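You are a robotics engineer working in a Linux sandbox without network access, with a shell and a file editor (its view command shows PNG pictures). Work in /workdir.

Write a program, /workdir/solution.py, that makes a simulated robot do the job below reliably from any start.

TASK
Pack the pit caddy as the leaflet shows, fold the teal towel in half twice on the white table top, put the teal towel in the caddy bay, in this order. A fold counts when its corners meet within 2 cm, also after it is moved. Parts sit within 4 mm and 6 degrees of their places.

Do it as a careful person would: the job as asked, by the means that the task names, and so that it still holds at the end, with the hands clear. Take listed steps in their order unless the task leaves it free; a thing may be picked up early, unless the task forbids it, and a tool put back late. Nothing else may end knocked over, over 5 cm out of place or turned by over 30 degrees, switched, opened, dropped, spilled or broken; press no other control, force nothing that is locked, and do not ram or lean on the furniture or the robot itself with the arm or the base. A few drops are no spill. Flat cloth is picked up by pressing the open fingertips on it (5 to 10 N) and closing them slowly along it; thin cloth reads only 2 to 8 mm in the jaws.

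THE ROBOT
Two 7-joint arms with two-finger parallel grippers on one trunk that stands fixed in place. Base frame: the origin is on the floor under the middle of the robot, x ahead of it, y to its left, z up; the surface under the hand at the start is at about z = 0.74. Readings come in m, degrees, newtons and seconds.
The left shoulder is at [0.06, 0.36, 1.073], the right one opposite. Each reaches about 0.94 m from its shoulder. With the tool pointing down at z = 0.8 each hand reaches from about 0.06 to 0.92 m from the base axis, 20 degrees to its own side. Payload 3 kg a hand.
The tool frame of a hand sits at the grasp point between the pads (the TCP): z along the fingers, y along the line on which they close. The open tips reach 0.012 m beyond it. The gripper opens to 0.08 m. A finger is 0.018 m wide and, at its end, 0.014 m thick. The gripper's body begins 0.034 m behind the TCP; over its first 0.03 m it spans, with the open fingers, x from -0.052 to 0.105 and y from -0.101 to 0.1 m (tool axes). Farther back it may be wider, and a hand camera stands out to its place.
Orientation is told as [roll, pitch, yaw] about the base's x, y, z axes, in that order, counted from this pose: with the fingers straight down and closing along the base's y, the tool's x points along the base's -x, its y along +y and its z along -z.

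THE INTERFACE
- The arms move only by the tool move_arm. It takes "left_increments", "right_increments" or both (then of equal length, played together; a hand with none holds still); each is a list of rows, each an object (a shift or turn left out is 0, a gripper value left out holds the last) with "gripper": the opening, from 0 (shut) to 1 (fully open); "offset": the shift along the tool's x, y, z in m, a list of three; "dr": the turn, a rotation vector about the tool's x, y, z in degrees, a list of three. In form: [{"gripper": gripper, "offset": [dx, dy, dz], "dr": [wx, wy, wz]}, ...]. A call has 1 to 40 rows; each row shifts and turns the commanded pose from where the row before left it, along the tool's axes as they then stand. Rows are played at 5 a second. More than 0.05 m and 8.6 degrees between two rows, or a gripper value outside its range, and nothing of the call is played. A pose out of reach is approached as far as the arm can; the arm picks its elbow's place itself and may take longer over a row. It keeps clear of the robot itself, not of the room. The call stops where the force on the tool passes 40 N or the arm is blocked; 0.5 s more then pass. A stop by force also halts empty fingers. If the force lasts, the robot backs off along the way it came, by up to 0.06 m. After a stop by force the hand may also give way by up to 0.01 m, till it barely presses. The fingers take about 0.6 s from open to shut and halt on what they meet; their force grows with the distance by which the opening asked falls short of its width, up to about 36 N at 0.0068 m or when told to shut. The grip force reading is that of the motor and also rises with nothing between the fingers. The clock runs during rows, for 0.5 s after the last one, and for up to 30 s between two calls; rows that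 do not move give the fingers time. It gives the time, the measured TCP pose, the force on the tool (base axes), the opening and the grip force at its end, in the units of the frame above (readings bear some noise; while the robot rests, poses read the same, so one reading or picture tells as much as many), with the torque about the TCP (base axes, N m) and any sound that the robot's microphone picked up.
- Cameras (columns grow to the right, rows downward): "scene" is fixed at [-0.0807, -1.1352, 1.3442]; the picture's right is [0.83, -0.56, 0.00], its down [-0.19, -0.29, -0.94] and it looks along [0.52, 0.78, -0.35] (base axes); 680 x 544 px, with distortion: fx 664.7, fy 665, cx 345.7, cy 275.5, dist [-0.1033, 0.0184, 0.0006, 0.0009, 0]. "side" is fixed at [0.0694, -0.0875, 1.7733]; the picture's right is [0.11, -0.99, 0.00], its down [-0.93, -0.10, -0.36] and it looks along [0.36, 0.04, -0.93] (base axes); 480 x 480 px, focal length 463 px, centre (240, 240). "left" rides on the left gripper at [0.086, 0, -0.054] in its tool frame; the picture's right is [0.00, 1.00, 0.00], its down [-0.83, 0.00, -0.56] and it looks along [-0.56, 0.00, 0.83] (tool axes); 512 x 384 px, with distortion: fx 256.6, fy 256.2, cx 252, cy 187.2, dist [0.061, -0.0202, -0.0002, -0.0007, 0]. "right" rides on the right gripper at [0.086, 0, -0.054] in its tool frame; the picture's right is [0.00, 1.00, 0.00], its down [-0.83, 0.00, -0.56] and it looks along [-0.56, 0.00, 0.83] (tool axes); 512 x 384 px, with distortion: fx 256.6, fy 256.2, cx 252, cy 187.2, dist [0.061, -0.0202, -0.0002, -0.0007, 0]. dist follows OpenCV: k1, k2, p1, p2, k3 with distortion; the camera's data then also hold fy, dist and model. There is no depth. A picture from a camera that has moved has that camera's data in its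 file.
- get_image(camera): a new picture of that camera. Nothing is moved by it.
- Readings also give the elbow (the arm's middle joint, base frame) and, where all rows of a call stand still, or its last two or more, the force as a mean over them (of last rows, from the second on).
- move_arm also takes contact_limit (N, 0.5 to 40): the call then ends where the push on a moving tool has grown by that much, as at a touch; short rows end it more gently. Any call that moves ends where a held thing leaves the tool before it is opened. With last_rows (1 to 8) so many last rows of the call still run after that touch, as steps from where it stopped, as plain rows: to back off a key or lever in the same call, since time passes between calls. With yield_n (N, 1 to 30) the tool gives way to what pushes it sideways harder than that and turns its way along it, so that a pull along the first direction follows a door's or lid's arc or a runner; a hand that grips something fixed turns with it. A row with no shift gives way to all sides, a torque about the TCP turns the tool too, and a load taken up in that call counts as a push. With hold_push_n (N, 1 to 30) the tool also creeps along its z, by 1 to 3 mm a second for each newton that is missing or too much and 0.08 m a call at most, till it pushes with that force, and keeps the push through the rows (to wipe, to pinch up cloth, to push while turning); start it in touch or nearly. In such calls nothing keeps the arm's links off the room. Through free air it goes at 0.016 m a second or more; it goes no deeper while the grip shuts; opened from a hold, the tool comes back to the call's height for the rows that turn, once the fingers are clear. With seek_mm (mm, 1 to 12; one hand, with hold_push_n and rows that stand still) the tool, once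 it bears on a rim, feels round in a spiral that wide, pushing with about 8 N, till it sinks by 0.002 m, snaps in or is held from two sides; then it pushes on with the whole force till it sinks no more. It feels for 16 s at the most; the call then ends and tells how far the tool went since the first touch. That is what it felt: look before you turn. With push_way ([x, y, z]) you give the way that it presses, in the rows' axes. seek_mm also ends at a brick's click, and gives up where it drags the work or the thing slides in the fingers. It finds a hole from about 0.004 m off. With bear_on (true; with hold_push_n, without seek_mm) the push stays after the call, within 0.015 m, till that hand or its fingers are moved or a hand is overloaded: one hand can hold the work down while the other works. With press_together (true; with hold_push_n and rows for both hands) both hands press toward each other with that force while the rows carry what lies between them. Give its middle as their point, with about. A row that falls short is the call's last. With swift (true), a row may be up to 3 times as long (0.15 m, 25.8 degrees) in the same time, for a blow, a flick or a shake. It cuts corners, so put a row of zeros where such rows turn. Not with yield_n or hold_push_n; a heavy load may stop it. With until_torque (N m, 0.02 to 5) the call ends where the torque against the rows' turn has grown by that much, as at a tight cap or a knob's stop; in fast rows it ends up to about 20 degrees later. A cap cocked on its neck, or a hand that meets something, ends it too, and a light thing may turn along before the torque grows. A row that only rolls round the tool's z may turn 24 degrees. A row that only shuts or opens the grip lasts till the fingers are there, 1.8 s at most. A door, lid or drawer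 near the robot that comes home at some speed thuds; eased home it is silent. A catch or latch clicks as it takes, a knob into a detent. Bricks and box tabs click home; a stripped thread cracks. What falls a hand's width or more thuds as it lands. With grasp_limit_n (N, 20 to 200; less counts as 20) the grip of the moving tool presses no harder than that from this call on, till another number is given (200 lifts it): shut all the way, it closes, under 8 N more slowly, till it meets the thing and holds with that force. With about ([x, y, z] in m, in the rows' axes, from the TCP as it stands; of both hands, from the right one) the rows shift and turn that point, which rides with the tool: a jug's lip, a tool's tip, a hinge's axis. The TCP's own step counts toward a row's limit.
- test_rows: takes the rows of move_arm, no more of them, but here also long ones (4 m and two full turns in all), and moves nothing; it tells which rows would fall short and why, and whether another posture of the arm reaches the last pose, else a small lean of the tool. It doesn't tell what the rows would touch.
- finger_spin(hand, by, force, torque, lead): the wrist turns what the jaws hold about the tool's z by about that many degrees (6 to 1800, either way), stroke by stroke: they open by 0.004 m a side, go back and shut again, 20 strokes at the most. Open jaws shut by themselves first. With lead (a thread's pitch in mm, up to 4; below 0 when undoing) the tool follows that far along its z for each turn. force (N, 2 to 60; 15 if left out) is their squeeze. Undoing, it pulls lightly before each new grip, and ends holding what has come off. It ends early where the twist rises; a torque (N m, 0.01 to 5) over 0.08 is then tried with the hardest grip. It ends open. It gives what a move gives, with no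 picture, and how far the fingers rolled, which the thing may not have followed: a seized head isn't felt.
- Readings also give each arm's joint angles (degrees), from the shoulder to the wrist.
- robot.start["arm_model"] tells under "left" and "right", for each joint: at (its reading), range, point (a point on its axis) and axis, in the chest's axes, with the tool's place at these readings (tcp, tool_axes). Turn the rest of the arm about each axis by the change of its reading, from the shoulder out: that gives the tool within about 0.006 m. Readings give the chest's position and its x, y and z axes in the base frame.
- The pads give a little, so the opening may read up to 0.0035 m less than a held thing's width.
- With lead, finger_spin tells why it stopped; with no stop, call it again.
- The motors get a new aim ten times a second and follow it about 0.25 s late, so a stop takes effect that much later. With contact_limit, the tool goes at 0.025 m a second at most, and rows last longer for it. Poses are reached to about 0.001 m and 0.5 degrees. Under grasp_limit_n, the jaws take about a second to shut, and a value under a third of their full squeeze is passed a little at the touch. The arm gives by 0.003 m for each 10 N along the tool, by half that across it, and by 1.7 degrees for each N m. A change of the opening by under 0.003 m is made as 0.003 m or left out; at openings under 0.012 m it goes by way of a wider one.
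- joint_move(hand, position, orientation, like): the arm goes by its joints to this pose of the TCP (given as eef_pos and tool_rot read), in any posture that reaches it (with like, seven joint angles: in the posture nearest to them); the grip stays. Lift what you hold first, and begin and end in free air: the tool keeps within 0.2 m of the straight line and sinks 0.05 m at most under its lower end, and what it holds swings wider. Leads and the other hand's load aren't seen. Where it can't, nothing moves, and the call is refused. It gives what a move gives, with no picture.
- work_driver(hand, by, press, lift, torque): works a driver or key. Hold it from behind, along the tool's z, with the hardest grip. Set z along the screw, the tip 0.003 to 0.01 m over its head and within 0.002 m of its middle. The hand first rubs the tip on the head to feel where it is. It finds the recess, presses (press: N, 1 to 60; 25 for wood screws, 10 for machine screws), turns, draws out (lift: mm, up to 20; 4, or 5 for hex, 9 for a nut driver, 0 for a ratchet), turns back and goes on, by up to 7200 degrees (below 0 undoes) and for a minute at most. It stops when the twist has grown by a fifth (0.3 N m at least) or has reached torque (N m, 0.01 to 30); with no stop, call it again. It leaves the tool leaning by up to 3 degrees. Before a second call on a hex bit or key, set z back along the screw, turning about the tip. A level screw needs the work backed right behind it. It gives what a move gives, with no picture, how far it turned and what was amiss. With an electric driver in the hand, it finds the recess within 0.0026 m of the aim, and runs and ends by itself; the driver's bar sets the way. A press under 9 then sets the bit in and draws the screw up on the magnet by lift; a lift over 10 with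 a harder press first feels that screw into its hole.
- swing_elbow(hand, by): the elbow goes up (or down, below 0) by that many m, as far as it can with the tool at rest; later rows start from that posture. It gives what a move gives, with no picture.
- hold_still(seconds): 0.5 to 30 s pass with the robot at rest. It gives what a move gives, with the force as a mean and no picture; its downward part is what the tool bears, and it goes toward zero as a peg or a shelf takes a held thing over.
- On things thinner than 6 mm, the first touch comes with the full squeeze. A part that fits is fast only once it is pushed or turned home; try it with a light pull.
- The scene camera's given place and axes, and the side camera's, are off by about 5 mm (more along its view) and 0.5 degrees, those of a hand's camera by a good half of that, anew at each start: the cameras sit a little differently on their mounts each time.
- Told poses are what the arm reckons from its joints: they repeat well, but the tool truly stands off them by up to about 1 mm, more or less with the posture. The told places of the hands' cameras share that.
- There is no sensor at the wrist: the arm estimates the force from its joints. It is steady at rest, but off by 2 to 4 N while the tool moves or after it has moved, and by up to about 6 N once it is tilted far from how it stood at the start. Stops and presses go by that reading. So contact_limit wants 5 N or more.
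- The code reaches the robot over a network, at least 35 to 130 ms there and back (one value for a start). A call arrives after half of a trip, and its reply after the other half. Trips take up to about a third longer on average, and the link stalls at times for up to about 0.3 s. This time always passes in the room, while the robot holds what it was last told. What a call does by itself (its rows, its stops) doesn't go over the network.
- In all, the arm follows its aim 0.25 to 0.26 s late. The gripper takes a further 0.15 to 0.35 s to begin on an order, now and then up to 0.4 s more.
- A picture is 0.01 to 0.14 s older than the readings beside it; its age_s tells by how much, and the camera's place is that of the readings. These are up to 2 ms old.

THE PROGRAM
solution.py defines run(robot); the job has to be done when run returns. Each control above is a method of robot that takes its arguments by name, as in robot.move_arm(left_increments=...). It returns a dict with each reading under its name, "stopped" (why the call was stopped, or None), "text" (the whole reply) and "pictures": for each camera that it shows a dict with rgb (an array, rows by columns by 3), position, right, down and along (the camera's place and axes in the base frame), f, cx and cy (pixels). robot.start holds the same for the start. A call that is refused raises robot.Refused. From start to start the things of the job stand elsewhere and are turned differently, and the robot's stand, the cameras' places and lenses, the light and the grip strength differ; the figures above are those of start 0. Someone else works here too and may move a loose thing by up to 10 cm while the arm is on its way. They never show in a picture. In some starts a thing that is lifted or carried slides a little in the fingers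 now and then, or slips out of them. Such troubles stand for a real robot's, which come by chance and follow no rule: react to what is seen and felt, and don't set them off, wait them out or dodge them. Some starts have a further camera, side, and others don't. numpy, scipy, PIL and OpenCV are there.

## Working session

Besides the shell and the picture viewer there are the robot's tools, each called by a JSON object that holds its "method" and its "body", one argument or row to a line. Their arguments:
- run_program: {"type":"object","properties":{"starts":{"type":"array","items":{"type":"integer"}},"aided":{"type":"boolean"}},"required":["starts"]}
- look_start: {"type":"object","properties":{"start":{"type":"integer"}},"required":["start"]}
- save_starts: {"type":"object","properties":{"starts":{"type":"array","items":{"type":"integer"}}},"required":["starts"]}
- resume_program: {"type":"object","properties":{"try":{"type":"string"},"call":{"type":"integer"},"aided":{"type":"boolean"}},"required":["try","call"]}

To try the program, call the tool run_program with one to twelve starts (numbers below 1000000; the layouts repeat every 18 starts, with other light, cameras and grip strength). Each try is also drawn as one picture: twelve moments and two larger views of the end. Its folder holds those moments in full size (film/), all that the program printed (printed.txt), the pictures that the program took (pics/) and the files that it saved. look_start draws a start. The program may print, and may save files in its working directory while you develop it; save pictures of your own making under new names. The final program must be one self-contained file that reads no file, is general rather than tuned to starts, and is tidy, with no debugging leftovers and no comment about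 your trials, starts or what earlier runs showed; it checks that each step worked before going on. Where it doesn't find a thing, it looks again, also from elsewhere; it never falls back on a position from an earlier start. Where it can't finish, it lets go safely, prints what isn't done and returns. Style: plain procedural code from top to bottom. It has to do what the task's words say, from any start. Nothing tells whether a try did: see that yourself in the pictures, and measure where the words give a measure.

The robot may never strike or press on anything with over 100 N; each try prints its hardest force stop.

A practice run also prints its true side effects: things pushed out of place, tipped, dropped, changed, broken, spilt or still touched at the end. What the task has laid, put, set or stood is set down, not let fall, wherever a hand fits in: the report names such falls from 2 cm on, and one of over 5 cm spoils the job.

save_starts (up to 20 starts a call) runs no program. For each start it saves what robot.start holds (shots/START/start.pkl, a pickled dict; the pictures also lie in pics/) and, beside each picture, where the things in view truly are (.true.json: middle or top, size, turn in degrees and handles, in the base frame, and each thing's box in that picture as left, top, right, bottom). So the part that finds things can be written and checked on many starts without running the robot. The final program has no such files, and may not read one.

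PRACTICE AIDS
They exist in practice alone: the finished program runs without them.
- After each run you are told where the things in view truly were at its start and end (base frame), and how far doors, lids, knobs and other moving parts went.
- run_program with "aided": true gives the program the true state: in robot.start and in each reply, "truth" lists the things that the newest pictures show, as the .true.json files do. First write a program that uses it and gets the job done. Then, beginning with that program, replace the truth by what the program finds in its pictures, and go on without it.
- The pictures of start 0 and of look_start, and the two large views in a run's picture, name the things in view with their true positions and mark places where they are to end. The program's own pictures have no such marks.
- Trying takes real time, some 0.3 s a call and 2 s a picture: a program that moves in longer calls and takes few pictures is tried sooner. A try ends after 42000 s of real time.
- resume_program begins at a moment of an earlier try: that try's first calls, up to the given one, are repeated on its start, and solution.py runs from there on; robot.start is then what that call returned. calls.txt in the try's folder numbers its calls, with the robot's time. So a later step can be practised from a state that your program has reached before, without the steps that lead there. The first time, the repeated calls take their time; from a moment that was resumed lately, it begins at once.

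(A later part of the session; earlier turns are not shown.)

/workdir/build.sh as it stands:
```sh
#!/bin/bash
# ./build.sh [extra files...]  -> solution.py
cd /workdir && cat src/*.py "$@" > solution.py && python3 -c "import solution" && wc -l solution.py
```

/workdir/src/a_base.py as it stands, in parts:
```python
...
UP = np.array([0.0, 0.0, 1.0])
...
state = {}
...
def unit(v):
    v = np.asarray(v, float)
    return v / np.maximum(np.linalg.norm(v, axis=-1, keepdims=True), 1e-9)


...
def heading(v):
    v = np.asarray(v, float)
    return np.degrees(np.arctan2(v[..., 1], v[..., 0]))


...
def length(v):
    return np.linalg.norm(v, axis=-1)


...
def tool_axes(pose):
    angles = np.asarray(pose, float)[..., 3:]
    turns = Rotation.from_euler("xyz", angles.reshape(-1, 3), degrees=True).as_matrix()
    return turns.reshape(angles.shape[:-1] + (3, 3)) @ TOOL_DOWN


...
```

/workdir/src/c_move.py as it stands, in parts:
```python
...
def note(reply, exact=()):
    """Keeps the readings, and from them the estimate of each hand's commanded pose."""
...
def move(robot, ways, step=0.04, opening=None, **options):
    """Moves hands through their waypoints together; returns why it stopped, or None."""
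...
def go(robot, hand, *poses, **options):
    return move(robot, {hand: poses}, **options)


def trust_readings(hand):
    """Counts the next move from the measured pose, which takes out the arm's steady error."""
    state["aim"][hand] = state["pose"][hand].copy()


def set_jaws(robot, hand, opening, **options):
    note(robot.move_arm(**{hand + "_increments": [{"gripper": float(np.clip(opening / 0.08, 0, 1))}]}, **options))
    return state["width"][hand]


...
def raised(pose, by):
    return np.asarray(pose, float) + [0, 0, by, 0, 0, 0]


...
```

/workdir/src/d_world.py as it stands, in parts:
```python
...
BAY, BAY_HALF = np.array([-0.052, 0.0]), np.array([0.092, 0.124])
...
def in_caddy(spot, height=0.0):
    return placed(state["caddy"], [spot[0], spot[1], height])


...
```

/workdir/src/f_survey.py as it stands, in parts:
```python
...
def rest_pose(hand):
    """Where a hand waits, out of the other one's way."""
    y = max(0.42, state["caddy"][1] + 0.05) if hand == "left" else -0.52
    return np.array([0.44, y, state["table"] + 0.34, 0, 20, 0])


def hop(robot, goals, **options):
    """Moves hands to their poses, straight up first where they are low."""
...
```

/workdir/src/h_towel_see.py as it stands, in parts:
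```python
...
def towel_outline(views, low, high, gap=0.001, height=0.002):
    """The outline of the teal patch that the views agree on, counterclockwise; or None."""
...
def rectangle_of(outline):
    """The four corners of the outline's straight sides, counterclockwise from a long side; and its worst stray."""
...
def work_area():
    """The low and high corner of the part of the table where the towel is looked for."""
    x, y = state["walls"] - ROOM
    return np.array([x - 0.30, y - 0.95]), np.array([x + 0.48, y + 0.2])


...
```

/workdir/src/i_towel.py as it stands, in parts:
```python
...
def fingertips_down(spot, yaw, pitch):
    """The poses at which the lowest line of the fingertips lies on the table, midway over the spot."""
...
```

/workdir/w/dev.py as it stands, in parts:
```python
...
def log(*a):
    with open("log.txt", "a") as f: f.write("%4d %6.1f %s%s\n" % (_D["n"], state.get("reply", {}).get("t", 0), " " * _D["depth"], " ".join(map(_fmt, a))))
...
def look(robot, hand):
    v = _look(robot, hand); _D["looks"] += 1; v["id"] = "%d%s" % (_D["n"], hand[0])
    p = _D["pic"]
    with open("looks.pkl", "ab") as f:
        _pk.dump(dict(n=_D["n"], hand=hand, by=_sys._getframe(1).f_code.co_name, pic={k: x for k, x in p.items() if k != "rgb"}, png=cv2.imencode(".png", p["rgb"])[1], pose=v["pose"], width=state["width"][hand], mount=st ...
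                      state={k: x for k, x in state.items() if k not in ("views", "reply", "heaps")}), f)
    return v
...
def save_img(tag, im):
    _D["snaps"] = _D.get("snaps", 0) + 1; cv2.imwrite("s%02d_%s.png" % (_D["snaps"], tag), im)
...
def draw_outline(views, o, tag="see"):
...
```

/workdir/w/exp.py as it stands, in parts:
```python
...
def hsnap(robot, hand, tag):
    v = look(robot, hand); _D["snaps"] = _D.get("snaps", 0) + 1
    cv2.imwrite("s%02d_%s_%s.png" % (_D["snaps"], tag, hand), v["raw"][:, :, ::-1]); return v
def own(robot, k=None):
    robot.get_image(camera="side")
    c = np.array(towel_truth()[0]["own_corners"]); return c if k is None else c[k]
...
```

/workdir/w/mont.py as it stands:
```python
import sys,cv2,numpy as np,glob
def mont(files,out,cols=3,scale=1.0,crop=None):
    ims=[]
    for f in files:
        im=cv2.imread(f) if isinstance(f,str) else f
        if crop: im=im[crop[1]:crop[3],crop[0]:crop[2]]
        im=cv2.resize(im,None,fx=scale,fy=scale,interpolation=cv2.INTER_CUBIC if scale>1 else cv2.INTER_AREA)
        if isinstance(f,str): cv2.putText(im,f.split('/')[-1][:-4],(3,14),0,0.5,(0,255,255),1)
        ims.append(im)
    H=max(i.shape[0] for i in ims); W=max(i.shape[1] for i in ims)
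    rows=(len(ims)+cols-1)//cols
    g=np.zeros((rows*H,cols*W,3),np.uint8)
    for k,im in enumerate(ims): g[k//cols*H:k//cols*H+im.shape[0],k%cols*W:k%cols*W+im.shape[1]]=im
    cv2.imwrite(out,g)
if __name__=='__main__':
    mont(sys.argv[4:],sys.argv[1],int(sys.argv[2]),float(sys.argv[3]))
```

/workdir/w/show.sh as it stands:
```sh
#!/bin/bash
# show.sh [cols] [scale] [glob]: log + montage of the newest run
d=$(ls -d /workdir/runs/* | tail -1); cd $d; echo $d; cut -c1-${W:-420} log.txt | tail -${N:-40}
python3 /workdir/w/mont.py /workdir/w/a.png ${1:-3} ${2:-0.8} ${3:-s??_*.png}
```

View /workdir/w/a.png

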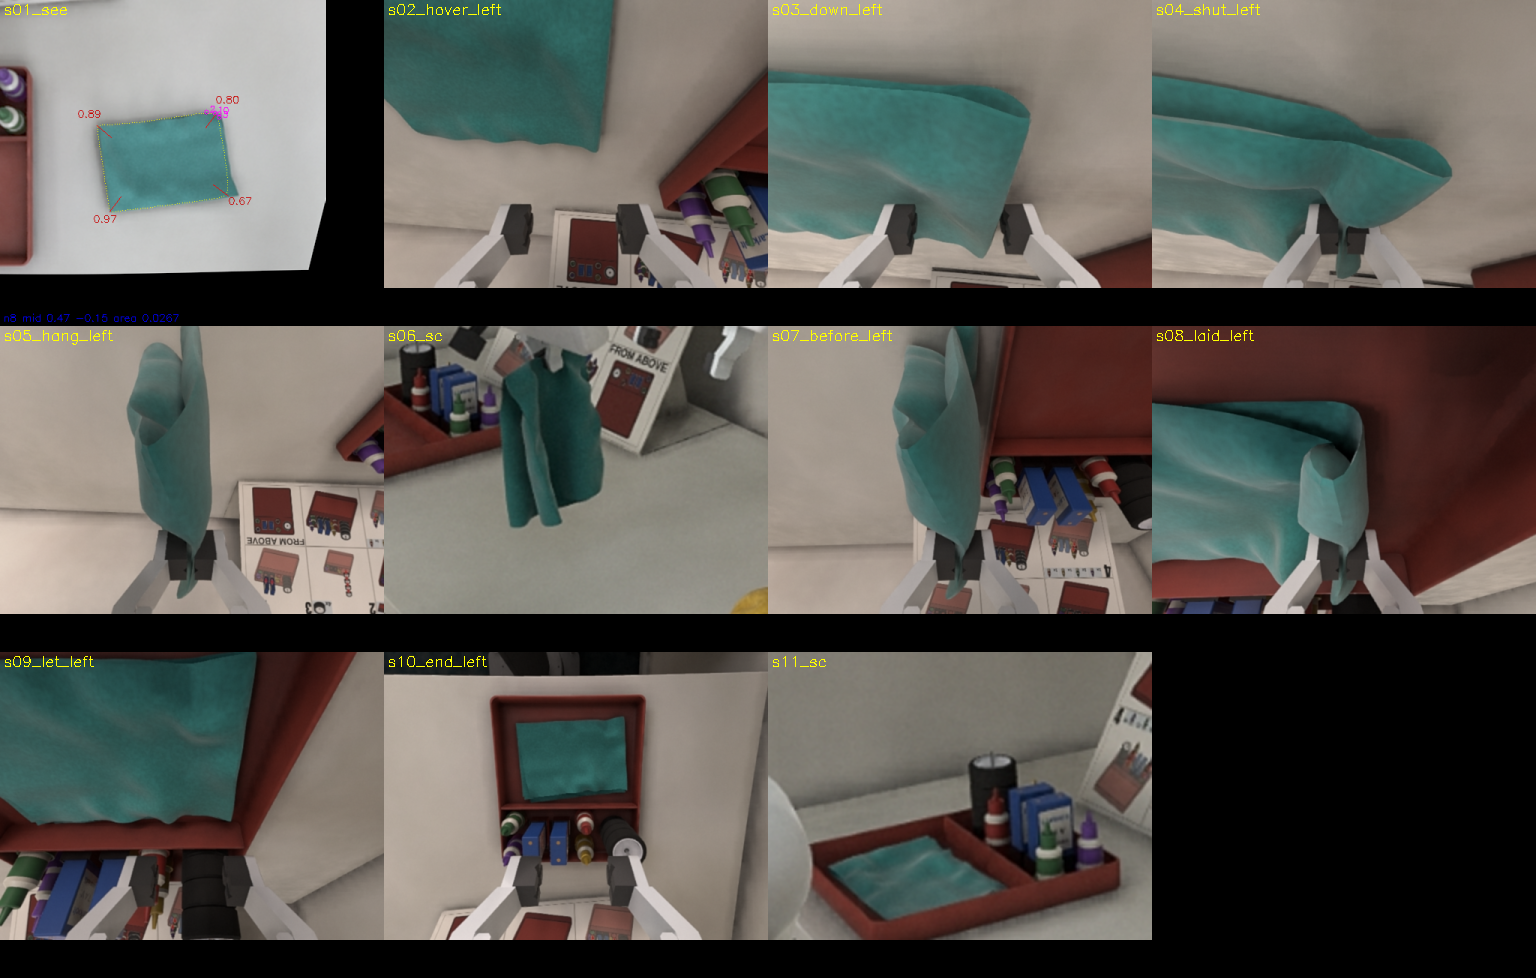

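```bash
cd /workdir
cat > w/e1.py <<'EOF'
CKPT = 0
def T(robot, tag):
    c = own(robot); log(tag, (c[:, :2] - c[:, :2].mean(0)).ravel().round(3) * 1000, np.array([length(c[i] - c[j]) for i, j in ((0, 1), (1, 2), (2, 3), (3, 0), (0, 2), (1, 3))]).round(3) * 1000, state["width"]["left"])
def sc(robot, box=(240, 432, 220, 476)):
    v = robot.get_image(camera="scene")["pictures"]["scene"]["rgb"]; save_img("sc", cv2.resize(v[box[0]:box[1], box[2]:box[3], ::-1], (512, 384), interpolation=cv2.INTER_CUBIC))
def experiment(robot):
    move(robot, {"left": [state["aim"]["left"] + [0, 0.03, 0.1, 0, 0, 0]], "right": [state["aim"]["right"] + [0.06, -0.05, 0.1, 0, 0, 0]]})
    go(robot, "right", np.r_[0.55, -0.45, 1.08, 0, 0, 100]); hop(robot, {"right": rest_pose("right")})
    for roll, W, off in ((-7, 0.05, 0.009), (-7, 0.05, 0.009), (-5.5, 0.06, 0.009), (-9, 0.05, 0.009)):
        hop(robot, {"left": np.r_[0.5, -0.13, 1.03, 0, 25, 0]}, opening=W)
        v = look(robot, "left"); o = towel_outline([v], *work_area()); draw_outline([v], o)
        c, stray = rectangle_of(o); log("RECT", length(np.roll(c, -1, 0) - c), stray)
        k = 1 if (c[1] + c[2])[1] > (c[3] + c[0])[1] else 3
        edge = (c[k] + c[(k + 1) % 4]) / 2; out = unit(edge - c.mean(0))
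        yaw = heading(out) - 90
        pose = fingertips_down(edge + out * (off - W / 2), yaw, -15) + [0, 0, -np.sin(np.radians(roll)) * (W / 2 + 0.012), roll, 0, 0]
        pose[:2] -= out * np.sin(np.radians(roll)) * 0.012
        go(robot, "left", raised(pose, 0.1), raised(pose, 0.03), step=0.03); trust_readings("left")
        go(robot, "left", raised(pose, 0.005), contact_limit=8)
        n = int(W / 0.005)
        rows = [{}] * 4 + [{"gripper": W * (1 - (k + 1) / n) / 0.08, "offset": [0, -W / 2 / n, 0]} for k in range(n)] + [{}] * 2
        note(robot.move_arm(left_increments=rows, hold_push_n=5, push_way=(-UP @ tool_axes(pose)).tolist(), grasp_limit_n=200), exact=["left"])
        hsnap(robot, "left", "shut"); T(robot, "shut")
        a = state["aim"]["left"].copy(); a[3] = 0
        go(robot, "left", raised(a, 0.01), raised(a, 0.09) - np.r_[out * 0.03, 0, 0, 0, 0], raised(a, 0.16) - np.r_[out * 0.11, 0, 0, 0, 0], raised(a, 0.21) - np.r_[out * 0.14, 0, 0, 0, 0], step=0.015, opening=0)
        T(robot, "hang"); sc(robot)
        L = 0.157
        P = lambda v, h: raised(fingertips_down([0.46, -0.16 + v], 0, -15), h)
        go(robot, "left", P(-0.13, L + 0.03), step=0.025)
        go(robot, "left", P(-0.08, L), P(-0.02, 0.135), P(0.03, 0.09), P(0.06, 0.035), P(0.068, 0.014), step=0.012)
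        set_jaws(robot, "left", 0.035); go(robot, "left", raised(state["aim"]["left"], 0.06), step=0.02)
        T(robot, "end")
EOF
./build.sh w/dev.py w/exp.py w/e1.py
```

```text
1975 solution.py
```

{"method": "resume_program", "body": {
  "try": "044_start0",
  "call": 701,
  "aided": true
}}

```text
start 0: the program ran to its end; ended at 1239 s after 63 calls; force stops 0; side effects: none; picture: runs/046_start0/film.png
truly, at the start (base frame, m): white dish wheel middle [0.401, -0.104, 0.752], turned -163.0 degrees; white dish wheel middle [0.381, -0.009, 0.752], turned -73.0 degrees; white dish wheel middle [0.522, -0.069, 0.752], turned 60.0 degrees; white dish wheel middle [0.614, -0.023, 0.752], turned -75.0 degrees; red oil bottle middle [0.305, -0.12, 0.784], turned 99.0 degrees; yellow oil bottle middle [0.663, 0.083, 0.784], turned 179.0 degrees; green oil bottle middle [0.4, -0.232, 0.784], turned -148.0 degrees; purple oil bottle middle [0.53, -0.155, 0.784], turned -168.0 degrees; short race pack middle [0.52, -0.224, 0.788], turned -136.0 degrees; short race pack middle [0.629, -0.112, 0.788], turned -123.0 degrees; teal towel middle [0.697, -0.257, 0.759], its own corners [[0.663, -0.213, 0.744], [0.61, -0.301, 0.741], [0.785, -0.3, 0.741], [0.756, -0.135, 0.741]], 24% lying open; white table top top [0.6, -0.25, 0.74], turned -90.0 degrees; caddy bay top [0.408, 0.18, 0.744], turned -90.0 degrees; leaflet middle [0.795, 0.13, 0.873], turned -88.0 degrees; pit caddy middle [0.46, 0.18, 0.799], turned -90.0 degrees; yellow club t-shirt middle [0.475, -0.608, 0.776], its own corners (two of the hem, then the upper outer ends) [[0.396, -0.607, 0.742], [0.468, -0.597, 0.742], [0.522, -0.7, 0.741], [0.42, -0.525, 0.741]], the middle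 of its top edge [0.556, -0.62, 0.745], 19% lying open
truly, at the end (base frame, m): white dish wheel middle [0.554, 0.269, 0.831], turned 177.0 degrees; white dish wheel middle [0.554, 0.268, 0.756], turned -114.0 degrees; white dish wheel middle [0.553, 0.269, 0.806], turned -73.0 degrees; white dish wheel middle [0.554, 0.268, 0.781], turned 116.0 degrees; red oil bottle middle [0.528, 0.209, 0.788], turned 39.0 degrees; yellow oil bottle middle [0.58, 0.209, 0.788], turned 119.0 degrees; green oil bottle middle [0.528, 0.079, 0.788], turned -116.0 degrees; purple oil bottle middle [0.58, 0.079, 0.788], turned 163.0 degrees; short race pack middle [0.554, 0.122, 0.792], turned 90.0 degrees; short race pack middle [0.554, 0.165, 0.792], turned -90.0 degrees; teal towel middle [0.456, -0.182, 0.754], its own corners [[0.462, -0.308, 0.741], [0.476, -0.232, 0.757], [0.545, -0.245, 0.743], [0.41, -0.219, 0.741]], 28% lying open; white table top top [0.6, -0.25, 0.74], turned -90.0 degrees; caddy bay top [0.408, 0.18, 0.744], turned -90.0 degrees; pit caddy middle [0.46, 0.18, 0.799], turned -90.0 degrees; yellow club t-shirt middle [0.475, -0.608, 0.776], its own corners (two of the hem, then the upper outer ends) [[0.396, -0.607, 0.742], [0.468, -0.597, 0.742], [0.522, -0.7, 0.741], [0.42, -0.525, 0.741]], the middle of its top edge [0.556, -0.62, 0.745], 19% lying open; leaflet middle [0.81, 0.128, 0.873], turned -85.0 degrees
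```

```bash
cd /workdir && N=40 W=200 w/show.sh 6 0.6 | grep -v "TRUE\|set_jaws"
```

```text
/workdir/runs/046_start0
   5 1137.1 RECT [0.2034 0.1376 0.2016 0.1396] 0.00323
   7 1140.2 move None [] [l, [ 0.461  -0.0709  0.7636], [ 0.7 -1.3 -0.8], 0.0499]
   8 1141.9 move None [] [l, [ 0.4633 -0.096   0.7572], [1.2 1.  4.4], 0.0115, [0.05 0.24 0.2 ], [ -7.1 -15.3   6.8]]
  10 1145.7 shut [ 0. -7.  2.  0.  3. 13. -6. -6.] [ 7. 13. 21.  6. 20. 10.] 0.0115
  12 1150.4 hang [ -8. -11.  13.  11.  50.  26. -56. -25.] [ 52.  41. 120.  51.  76.  85.] 0.0109
  18 1160.3 end [ -1.  -2.   0.  -9.  48.   6. -48.   6.] [11. 52. 96. 49. 54. 51.] 0.0349
  20 1163.4 RECT [0.1826 0.1409 0.2431 0.1411] 0.03661
  22 1166.1 move None [] [l, [ 0.4645 -0.0927  0.7629], [ 0.7 -1.8  1. ], 0.0499]
  23 1167.7 move None [] [l, [ 0.466  -0.1173  0.7574], [2.3 1.3 5.3], 0.0032, [0.07 0.15 0.09], [ -7.1 -15.2   4.5]]
  25 1171.5 shut [  2.   3.  -1.  -8.  46.  -1. -47.   7.] [12. 50. 94. 50. 47. 49.] 0.0032
  27 1176.2 hang [-25.   4.  23.  -4.  65. -23. -63.  24.] [ 73.  50. 139.  44. 101. 100.] 0.0026
  33 1185.6 end [-19. -14.   8.   7.  73.  -4. -63.  12.] [ 36.  66. 137.  51.  93.  71.] 0.0346
  35 1188.8 RECT [0.242  0.1711 0.1941 0.1214] 0.03102
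  37 1191.6 move None [] [l, [ 0.4729 -0.0977  0.7629], [ 1.1 -2.1  0.8], 0.0595]
  38 1193.2 move None [] [l, [ 0.4741 -0.1272  0.7566], [1.  2.3 5.1], 0.0026, [0.04 0.08 0.17], [ -5.7 -15.1   3.2]]
  40 1197.4 shut [-18. -12.   8.   7.  72.  -8. -63.  14.] [ 33.  66. 137.  52.  90.  72.] 0.0026
  42 1202.1 hang [-28. -11.  25. -10.  84. -28. -80.  50.] [ 82.  62. 188.  81. 128. 132.] 0.0026
  48 1211.8 end [-23. -38.  18.  11.  78.   6. -72.  21.] [ 64.  60. 151.  77. 110.  91.] 0.0346
  50 1215.0 RECT [0.2779 0.2091 0.1898 0.1149] 0.05318
  52 1217.8 move None [] [l, [ 0.4692 -0.0896  0.7647], [ 1.5 -1.3  0.1], 0.0496]
  53 1219.5 move None [] [l, [ 0.4694 -0.1154  0.757 ], [-1.  -0.5  4.5], 0.0026, [0.06 0.07 0.09], [ -8.9 -15.2   3.4]]
  55 1223.8 shut [-23. -36.  17.   8.  78.   4. -73.  23.] [ 60.  61. 152.  77. 109.  92.] 0.0026
  57 1228.7 hang [-20. -29.  -5.  -5.  92.  -4. -66.  38.] [ 69.  97. 170.  82. 128.  93.] 0.0026
  63 1238.4 end [-11. -57.   3.  19.  72.   6. -63.  32.] [ 79.  72. 137. 103. 104.  69.] 0.0346
```

View /workdir/w/a.png

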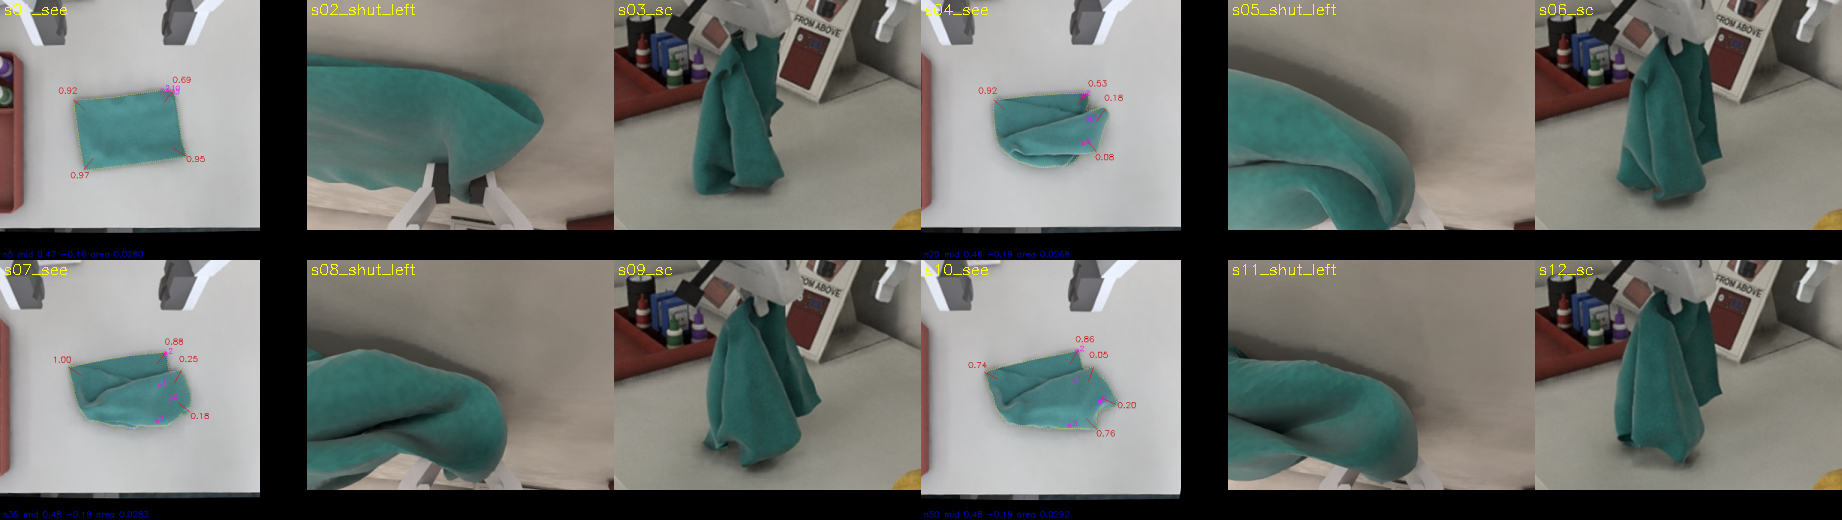

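```bash
cd /workdir
cat > w/e1.py <<'EOF'
CKPT = 0
def T(robot, tag):
    c = own(robot); log(tag, c.mean(0), (c[:, :2] - c[:, :2].mean(0)).ravel().round(3) * 1000, np.array([length(c[i] - c[j]) for i, j in ((0, 1), (1, 2), (2, 3), (3, 0), (0, 2), (1, 3))]).round(3) * 1000, state["width"]["left"])
def sc(robot, box=(216, 408, 130, 386)):
    v = robot.get_image(camera="scene")["pictures"]["scene"]["rgb"]; save_img("sc", cv2.resize(v[box[0]:box[1], box[2]:box[3], ::-1], (512, 384), interpolation=cv2.INTER_CUBIC))
def experiment(robot):
    move(robot, {"left": [state["aim"]["left"] + [0, 0.03, 0.1, 0, 0, 0]], "right": [state["aim"]["right"] + [0.06, -0.05, 0.1, 0, 0, 0]]})
    go(robot, "right", np.r_[0.55, -0.45, 1.08, 0, 0, 100]); hop(robot, {"right": rest_pose("right")})
    for roll, W, off in ((-7, 0.05, 0.009),):
        hop(robot, {"left": np.r_[0.5, -0.13, 1.03, 0, 25, 0]}, opening=W)
        v = look(robot, "left"); o = towel_outline([v], *work_area())
        c, stray = rectangle_of(o); log("RECT", length(np.roll(c, -1, 0) - c), stray)
        k = 1 if (c[1] + c[2])[1] > (c[3] + c[0])[1] else 3
        edge = (c[k] + c[(k + 1) % 4]) / 2; out = unit(edge - c.mean(0))
        yaw = heading(out) - 90
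        pose = fingertips_down(edge + out * (off - W / 2), yaw, -15) + [0, 0, -np.sin(np.radians(roll)) * (W / 2 + 0.012), roll, 0, 0]
        pose[:2] -= out * np.sin(np.radians(roll)) * 0.012
        go(robot, "left", raised(pose, 0.1), raised(pose, 0.03), step=0.03); trust_readings("left")
        go(robot, "left", raised(pose, 0.005), contact_limit=8)
        n = int(W / 0.005)
        rows = [{}] * 4 + [{"gripper": W * (1 - (k + 1) / n) / 0.08, "offset": [0, -W / 2 / n, 0]} for k in range(n)] + [{}] * 2
        note(robot.move_arm(left_increments=rows, hold_push_n=5, push_way=(-UP @ tool_axes(pose)).tolist(), grasp_limit_n=200), exact=["left"])
        hsnap(robot, "left", "shut"); T(robot, "shut")
        a = state["aim"]["left"].copy(); a[3] = 0
        P = lambda v, h, u=0, dy=0: raised(fingertips_down(in_caddy([BAY[0] + u, v])[:2], state["caddy"][2] + dy, -15), h)
        go(robot, "left", raised(a, 0.015), P(-0.21, 0.06, 0.02, 20), P(-0.16, 0.085, 0, 15), step=0.012, opening=0)
        T(robot, "gate"); hsnap(robot, "left", "gate"); sc(robot)
        go(robot, "left", P(-0.10, 0.085, -0.005, 5), P(-0.04, 0.055), step=0.012)
        T(robot, "mid"); hsnap(robot, "left", "mid"); sc(robot)
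        go(robot, "left", P(0.02, 0.035), P(0.068, 0.018), step=0.012)
        T(robot, "in"); hsnap(robot, "left", "in"); sc(robot)
        set_jaws(robot, "left", 0.035); go(robot, "left", raised(state["aim"]["left"], 0.06), step=0.02)
        go(robot, "left", raised(state["aim"]["left"], 0.2) + [0.06, -0.06, 0, 0, 40, 0]); T(robot, "end"); hsnap(robot, "left", "end")
EOF
./build.sh w/dev.py w/exp.py w/e1.py
```

```text
1976 solution.py
```

{"method": "resume_program", "body": {
  "try": "044_start0",
  "call": 701,
  "aided": true
}}

```text
start 0: the program ran to its end; ended at 1162 s after 27 calls; force stops 0; side effects: none; picture: runs/047_start0/film.png
truly, at the start (base frame, m): white dish wheel middle [0.401, -0.104, 0.752], turned -163.0 degrees; white dish wheel middle [0.381, -0.009, 0.752], turned -73.0 degrees; white dish wheel middle [0.522, -0.069, 0.752], turned 60.0 degrees; white dish wheel middle [0.614, -0.023, 0.752], turned -75.0 degrees; red oil bottle middle [0.305, -0.12, 0.784], turned 99.0 degrees; yellow oil bottle middle [0.663, 0.083, 0.784], turned 179.0 degrees; green oil bottle middle [0.4, -0.232, 0.784], turned -148.0 degrees; purple oil bottle middle [0.53, -0.155, 0.784], turned -168.0 degrees; short race pack middle [0.52, -0.224, 0.788], turned -136.0 degrees; short race pack middle [0.629, -0.112, 0.788], turned -123.0 degrees; teal towel middle [0.697, -0.257, 0.759], its own corners [[0.663, -0.213, 0.744], [0.61, -0.301, 0.741], [0.785, -0.3, 0.741], [0.756, -0.135, 0.741]], 24% lying open; white table top top [0.6, -0.25, 0.74], turned -90.0 degrees; caddy bay top [0.408, 0.18, 0.744], turned -90.0 degrees; leaflet middle [0.795, 0.13, 0.873], turned -88.0 degrees; pit caddy middle [0.46, 0.18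, 0.799], turned -90.0 degrees; yellow club t-shirt middle [0.475, -0.608, 0.776], its own corners (two of the hem, then the upper outer ends) [[0.396, -0.607, 0.742], [0.468, -0.597, 0.742], [0.522, -0.7, 0.741], [0.42, -0.525, 0.741]], the middle of its top edge [0.556, -0.62, 0.745], 19% lying open
truly, at the end (base frame, m): white dish wheel middle [0.554, 0.269, 0.831], turned 177.0 degrees; white dish wheel middle [0.554, 0.268, 0.756], turned -114.0 degrees; white dish wheel middle [0.553, 0.269, 0.806], turned -73.0 degrees; white dish wheel middle [0.554, 0.268, 0.781], turned 116.0 degrees; red oil bottle middle [0.528, 0.209, 0.788], turned 39.0 degrees; yellow oil bottle middle [0.58, 0.209, 0.788], turned 119.0 degrees; green oil bottle middle [0.528, 0.079, 0.788], turned -116.0 degrees; purple oil bottle middle [0.58, 0.079, 0.788], turned 163.0 degrees; short race pack middle [0.554, 0.122, 0.792], turned 90.0 degrees; short race pack middle [0.554, 0.165, 0.792], turned -90.0 degrees; teal towel middle [0.412, 0.167, 0.748], its own corners [[0.469, 0.066, 0.755], [0.474, 0.087, 0.75], [0.476, 0.07, 0.745], [0.47, 0.067, 0.754]], 26% lying open; white table top top [0.6, -0.25, 0.74], turned -90.0 degrees; caddy bay top [0.408, 0.18, 0.744], turned -90.0 degrees; pit caddy middle [0.46, 0.18, 0.799], turned -90.0 degrees; yellow club t-shirt middle [0.475, -0.608, 0.776], its own corners (two of the hem, then the upper outer ends) [[0.396, -0.607, 0.742], [0.468, -0.597, 0.742], [0.522, -0.7, 0.741], [0.42, -0.525, 0.741]], the middle of its top edge [0.556, -0.62, 0.745], 19% lying open; leaflet middle [0.81, 0.128, 0.873], turned -85.0 degrees
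```

```bash
cd /workdir && N=40 W=200 w/show.sh 4 0.7 | grep -v "TRUE\|set_jaws"
```

```text
/workdir/runs/047_start0
   5 1137.1 RECT [0.2034 0.1376 0.2016 0.1396] 0.00323
   7 1140.0 move None [] [l, [ 0.461  -0.0704  0.7632], [ 0.7 -0.8 -0.5], 0.0499]
   8 1141.6 move None [] [l, [ 0.4634 -0.0961  0.7571], [1.1 0.4 4. ], 0.0102, [0.11 0.25 0.17], [ -7.  -14.8   7.2]]
  10 1145.9 shut [ 0.5383 -0.253   0.7422] [ 1. -7.  2.  0.  4. 13. -6. -6.] [ 7. 13. 21.  7. 20. 10.] 0.0102
  12 1149.7 gate [ 0.504  -0.0962  0.7442] [  0.  -8.  -1.  11.   4.   6.  -3. -10.] [19.  8. 18.  4. 15. 21.] 0.0096
  16 1152.9 mid [ 0.473  -0.02    0.7448] [ -3.  -7.   2.  13.   6.   4.  -5. -10.] [21. 11. 18.  4. 15. 24.] 0.0096
  20 1156.0 in [0.4722 0.0725 0.751 ] [-3. -7.  2. 14.  4. -3. -2. -6.] [22. 18. 11.  2. 13. 21.] 0.0096
  26 1161.5 end [0.4722 0.0725 0.751 ] [-3. -7.  2. 14.  4. -3. -2. -6.] [22. 18. 11.  2. 13. 21.] 0.0355
```

View /workdir/w/a.png

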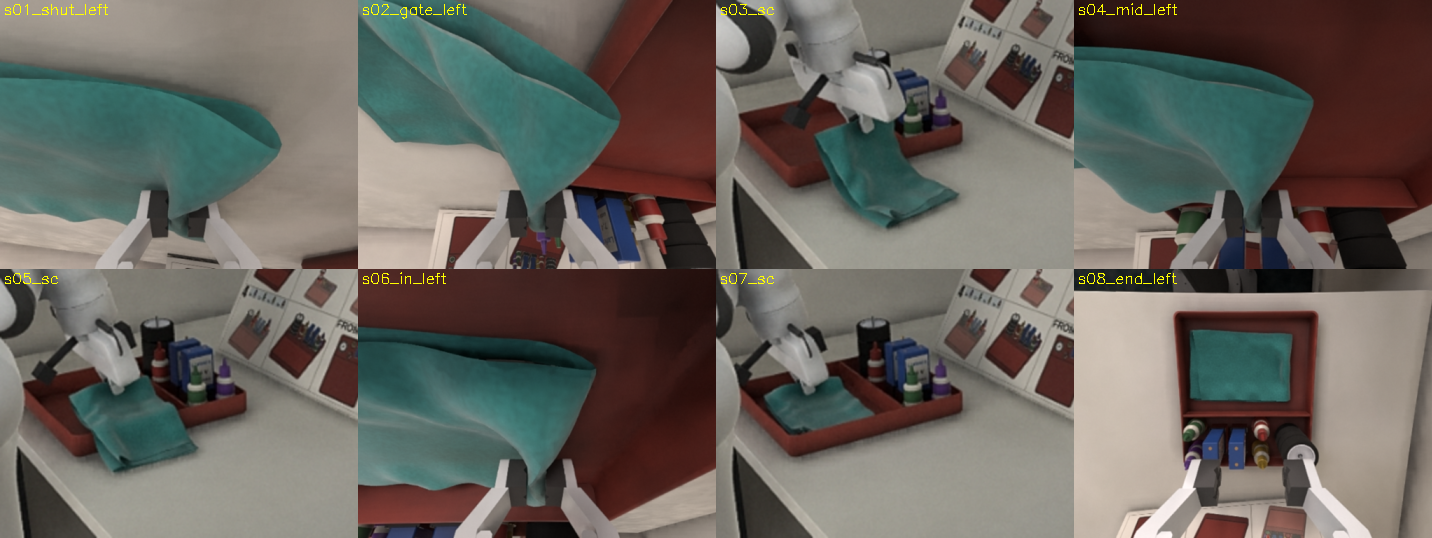

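```bash
cd /workdir
for r in 038 043 044; do echo == $r; grep -v "SWING\|STOP\|move None" runs/${r}*/log.txt | cut -c1-230; done; python3 w/mont.py w/a.png 3 1.0 runs/044*/s0[4-7]*.png runs/044*/s0[12]*.png
```

```text
== 038
   7 1022.4 nip  left [  0.529   -0.0696   0.7539   0.     -15.     -89.9611] -> True 
  13 1032.2 nip  right [  0.5292  -0.4105   0.7539   0.     -15.      90.0389] -> True 
  14 1032.2 [ 0.417 -0.434  0.749  0.594 -0.422  0.741  0.612 -0.041  0.741  0.417 -0.049  0.758]
  17 1037.4 pull_taut  0.46 -> 0.3427 
  18 1037.4 [ 0.509 -0.433  0.8    0.514 -0.429  0.801  0.519 -0.044  0.795  0.501 -0.056  0.797]
  23 1045.0 [ 0.513 -0.432  0.741  0.519 -0.431  0.741  0.521 -0.038  0.742  0.517 -0.035  0.741]
  33 1056.4 TRUE [ 0.513 -0.432  0.741  0.519 -0.431  0.741  0.521 -0.038  0.742  0.518 -0.036  0.741] [0.006 0.393 0.004 0.396 0.394 0.395]
  33 1056.4 RECT [ 0.3889 -0.0388  0.3874 -0.4296  0.5236 -0.4292  0.5232 -0.0372] [0.3908 0.1362 0.3921 0.1343] 0.005352
  39 1071.4 nip  right [ 0.4495 -0.2337  0.7536  0.     12.     -0.215 ] -> True 
  40 1071.4 [ 0.511 -0.427  0.741  0.521 -0.412  0.741  0.526 -0.059  0.741  0.515 -0.042  0.741]
  43 1075.2 [ 0.407 -0.272  0.741  0.479 -0.237  0.779  0.488 -0.241  0.777  0.408 -0.173  0.741]
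  47 1084.9 [ 0.387 -0.202  0.741  0.556 -0.242  0.744  0.559 -0.237  0.746  0.48  -0.191  0.753]
  56 1096.4 TRUE [ 0.385 -0.202  0.741  0.556 -0.242  0.741  0.56  -0.237  0.743  0.479 -0.191  0.753] [0.176 0.007 0.094 0.095 0.178 0.093]
== 043
   7 1078.5 nip  left [  0.3986  -0.234    0.7539   0.     -15.       0.    ] -> True 
   8 1078.5 nip [ 0.502 -0.425  0.741  0.504 -0.423  0.741  0.505 -0.047  0.742  0.503 -0.043  0.741] [0.003 0.376 0.005 0.382 0.378 0.38 ] {left:0.0042,right:0.08}
   9 1080.8 1.263 0.9372
  14 1091.1 grip [ 0.5   -0.377  0.741  0.503 -0.372  0.741  0.504 -0.094  0.742  0.501 -0.09   0.741] [0.006 0.278 0.005 0.287 0.283 0.282] {left:0.0042,right:0.0045}
  17 1094.4 hang [ 0.504 -0.226  0.782  0.504 -0.221  0.794  0.523 -0.223  0.799  0.521 -0.214  0.793] [0.013 0.02  0.011 0.024 0.026 0.018] {left:0.0042,right:0.0045}
  20 1094.4 TEXT left hand out of reach, approached as far as the arm can: row 11 (row 11: the arm is stretched; short by 0.011 m and 0.0 degrees)
  22 1104.6 laid [ 0.548 -0.27   0.742  0.559 -0.261  0.748  0.584 -0.241  0.747  0.55  -0.269  0.741] [0.015 0.032 0.044 0.002 0.046 0.014] {left:0.0042,right:0.0045}
  32 1118.7 TRUE [ 0.548 -0.271  0.742  0.558 -0.263  0.748  0.585 -0.241  0.745  0.55  -0.269  0.741] [0.014 0.035 0.045 0.003 0.048 0.012]
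== 044
   7 1078.5 nip  left [  0.3986  -0.234    0.7539   0.     -15.       0.    ] -> True 
   8 1078.5 nip [ 0.502 -0.425  0.741  0.504 -0.423  0.741  0.505 -0.047  0.742  0.503 -0.043  0.741] [0.003 0.376 0.005 0.382 0.378 0.38 ] {left:0.0042,right:0.08}
   9 1080.8 0.8605 0.5856
  14 1091.0 grip [ 0.497 -0.384  0.741  0.5   -0.38   0.741  0.501 -0.087  0.742  0.498 -0.082  0.741] [0.005 0.293 0.006 0.302 0.297 0.298] {left:0.0042,right:0.0042}
  15 1091.0 [  0.3985  -0.2343   0.8388   0.2891 -19.9422   0.    ] [  0.5041  -0.2341   0.8051   0.0187 -33.0188 179.9125] [  0.5094  -0.2341   0.8375  -0.0079 -16.0188 179.9125]
  17 1094.1 hang [ 0.526 -0.238  0.778  0.534 -0.233  0.793  0.536 -0.23   0.79   0.528 -0.238  0.782] [0.018 0.005 0.014 0.004 0.018 0.013] {left:0.0042,right:0.0042}
  22 1104.6 laid [ 0.544 -0.246  0.743  0.545 -0.238  0.743  0.546 -0.225  0.742  0.538 -0.245  0.742] [0.008 0.013 0.022 0.006 0.021 0.01 ] {left:0.0042,right:0.0042}
  27 1108.8 TEXT left hand out of reach, approached as far as the arm can: row 6 (row 6: the arm would meet the other arm; short by 0.004 m and 0.0 degrees)
  36 1125.2 TRUE [ 0.544 -0.246  0.742  0.545 -0.238  0.743  0.546 -0.225  0.742  0.538 -0.245  0.742] [0.008 0.013 0.022 0.006 0.021 0.01 ]
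```

View /workdir/w/a.png

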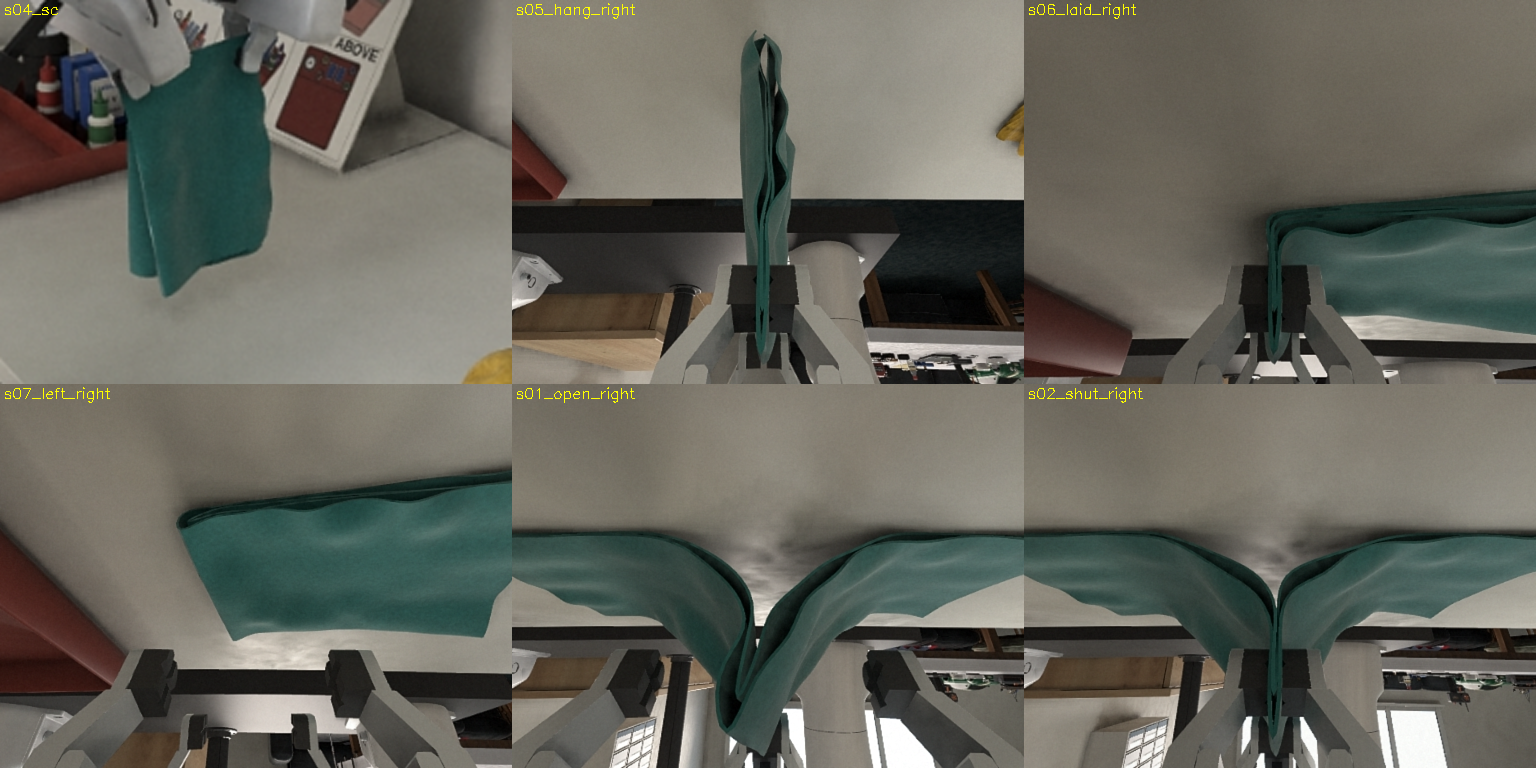

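```bash
cd /workdir
cat > w/e1.py <<'EOF'
CKPT = 0
def T(robot, tag):
    c = own(robot); y = (c[:, 1] - c[[0, 3], 1].mean())[[2, 3, 0, 1]]; x = (c[:, 0] - c[[0, 3], 0].mean())[[2, 3, 0, 1]]
    log(tag, "short L1..L4", (y * 1000).round(), "x", (x * 1000).round(), np.array([length(c[i] - c[j]) for i, j in ((0, 1), (1, 2), (2, 3), (3, 0), (0, 2), (1, 3))]).round(3) * 1000, state["width"]["left"])
def experiment(robot):
    move(robot, {"left": [state["aim"]["left"] + [0, 0.03, 0.1, 0, 0, 0]], "right": [state["aim"]["right"] + [0.06, -0.05, 0.1, 0, 0, 0]]})
    go(robot, "right", np.r_[0.55, -0.45, 1.08, 0, 0, 100]); hop(robot, {"right": rest_pose("right")})
    for roll, W, off in ((-7, 0.03, 0.008), (-7, 0.03, 0.008), (-9, 0.024, 0.008), (-4, 0.03, 0.008), (-7, 0.036, 0.008)):
        hop(robot, {"left": np.r_[0.5, -0.13, 1.0, 0, 25, 0]}, opening=W)
        v = look(robot, "left"); o = towel_outline([v], *work_area())
        c, stray = rectangle_of(o); log("RECT", length(np.roll(c, -1, 0) - c), stray, "try", roll, W, off)
        k = 1 if (c[1] + c[2])[1] > (c[3] + c[0])[1] else 3
        edge = (c[k] + c[(k + 1) % 4]) / 2; out = unit(edge - c.mean(0))
        yaw = heading(out) - 90
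        if edge[1] > -0.09:
            p = fingertips_down(c.mean(0), 0, -15)
            go(robot, "left", raised(p, 0.03), opening=0); go(robot, "left", raised(p, 0.008))
            note(robot.move_arm(left_increments=[{}] * 4 + [{"offset": (np.r_[-out * 0.008, 0] @ tool_axes(p)).tolist()}] * 8, hold_push_n=4, push_way=(-UP @ tool_axes(p)).tolist()), exact=["left"])
            go(robot, "left", raised(state["aim"]["left"], 0.05)); T(robot, "pushed")
            hop(robot, {"left": np.r_[0.5, -0.18, 1.0, 0, 25, 0]}, opening=W)
            c, stray = rectangle_of(towel_outline([look(robot, "left")], *work_area()))
            k = 1 if (c[1] + c[2])[1] > (c[3] + c[0])[1] else 3
            edge = (c[k] + c[(k + 1) % 4]) / 2; out = unit(edge - c.mean(0)); yaw = heading(out) - 90
        pose = fingertips_down(edge + out * (off - W / 2), yaw, -15) + [0, 0, -np.sin(np.radians(roll)) * (W / 2 + 0.012), roll, 0, 0]
        pose[:2] -= out * np.sin(np.radians(roll)) * 0.012
        go(robot, "left", raised(pose, 0.1), raised(pose, 0.03), step=0.03); trust_readings("left")
        go(robot, "left", raised(pose, 0.005), contact_limit=8)
        n = int(W / 0.004)
        rows = [{}] * 4 + [{"gripper": W * (1 - (k + 1) / n) / 0.08, "offset": [0, -W / 2 / n, 0]} for k in range(n)] + [{}] * 2
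        note(robot.move_arm(left_increments=rows, hold_push_n=5, push_way=(-UP @ tool_axes(pose)).tolist(), grasp_limit_n=200), exact=["left"])
        hsnap(robot, "left", "shut"); T(robot, "shut")
        a = state["aim"]["left"].copy(); a[3] = 0; f = np.r_[out, 0, 0, 0, 0]
        go(robot, "left", raised(a, 0.015), raised(a, 0.075) + f * 0.03, step=0.012, opening=0); hsnap(robot, "left", "up")
        go(robot, "left", raised(a, 0.012) + f * 0.085, step=0.012)
        set_jaws(robot, "left", 0.035); go(robot, "left", raised(state["aim"]["left"], 0.06), step=0.02)
        T(robot, "end")
EOF
./build.sh w/dev.py w/exp.py w/e1.py
```

```text
1979 solution.py
```

{"method": "resume_program", "body": {
  "try": "044_start0",
  "call": 701,
  "aided": true
}}

```text
start 0: the program ran to its end; ended at 1278 s after 103 calls; force stops 1, the hardest at 52 N; side effects: none; picture: runs/048_start0/film.png
truly, at the start (base frame, m): white dish wheel middle [0.401, -0.104, 0.752], turned -163.0 degrees; white dish wheel middle [0.381, -0.009, 0.752], turned -73.0 degrees; white dish wheel middle [0.522, -0.069, 0.752], turned 60.0 degrees; white dish wheel middle [0.614, -0.023, 0.752], turned -75.0 degrees; red oil bottle middle [0.305, -0.12, 0.784], turned 99.0 degrees; yellow oil bottle middle [0.663, 0.083, 0.784], turned 179.0 degrees; green oil bottle middle [0.4, -0.232, 0.784], turned -148.0 degrees; purple oil bottle middle [0.53, -0.155, 0.784], turned -168.0 degrees; short race pack middle [0.52, -0.224, 0.788], turned -136.0 degrees; short race pack middle [0.629, -0.112, 0.788], turned -123.0 degrees; teal towel middle [0.697, -0.257, 0.759], its own corners [[0.663, -0.213, 0.744], [0.61, -0.301, 0.741], [0.785, -0.3, 0.741], [0.756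, -0.135, 0.741]], 24% lying open; white table top top [0.6, -0.25, 0.74], turned -90.0 degrees; caddy bay top [0.408, 0.18, 0.744], turned -90.0 degrees; leaflet middle [0.795, 0.13, 0.873], turned -88.0 degrees; pit caddy middle [0.46, 0.18, 0.799], turned -90.0 degrees; yellow club t-shirt middle [0.475, -0.608, 0.776], its own corners (two of the hem, then the upper outer ends) [[0.396, -0.607, 0.742], [0.468, -0.597, 0.742], [0.522, -0.7, 0.741], [0.42, -0.525, 0.741]], the middle of its top edge [0.556, -0.62, 0.745], 19% lying open
truly, at the end (base frame, m): white dish wheel middle [0.579, 0.294, 0.831], turned 168.0 degrees; white dish wheel middle [0.58, 0.294, 0.756], turned -124.0 degrees; white dish wheel middle [0.579, 0.294, 0.806], turned -83.0 degrees; white dish wheel middle [0.579, 0.293, 0.781], turned 106.0 degrees; red oil bottle middle [0.544, 0.239, 0.788], turned 29.0 degrees; yellow oil bottle middle [0.595, 0.23, 0.788], turned 110.0 degrees; green oil bottle middle [0.522, 0.11, 0.788], turned -126.0 degrees; purple oil bottle middle [0.573, 0.102, 0.788], turned 153.0 degrees; short race pack middle [0.555, 0.15, 0.792], turned 80.0 degrees; short race pack middle [0.562, 0.191, 0.792], turned -100.0 degrees; teal towel middle [0.458, -0.006, 0.744], its own corners [[0.548, -0.096, 0.741], [0.548, -0.091, 0.741], [0.538, -0.059, 0.741], [0.535, -0.072, 0.742]], 28% lying open; white table top top [0.6, -0.25, 0.74], turned -90.0 degrees; caddy bay top [0.421, 0.232, 0.744], turned -100.0 degrees; pit caddy middle [0.472, 0.223, 0.799], turned -100.0 degrees; yellow club t-shirt middle [0.475, -0.608, 0.776], its own corners (two of the hem, then the upper outer ends) [[0.396, -0.607, 0.742], [0.468, -0.597, 0.742], [0.522, -0.7, 0.741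], [0.42, -0.525, 0.741]], the middle of its top edge [0.556, -0.62, 0.745], 19% lying open; leaflet middle [0.81, 0.128, 0.873], turned -85.0 degrees
```

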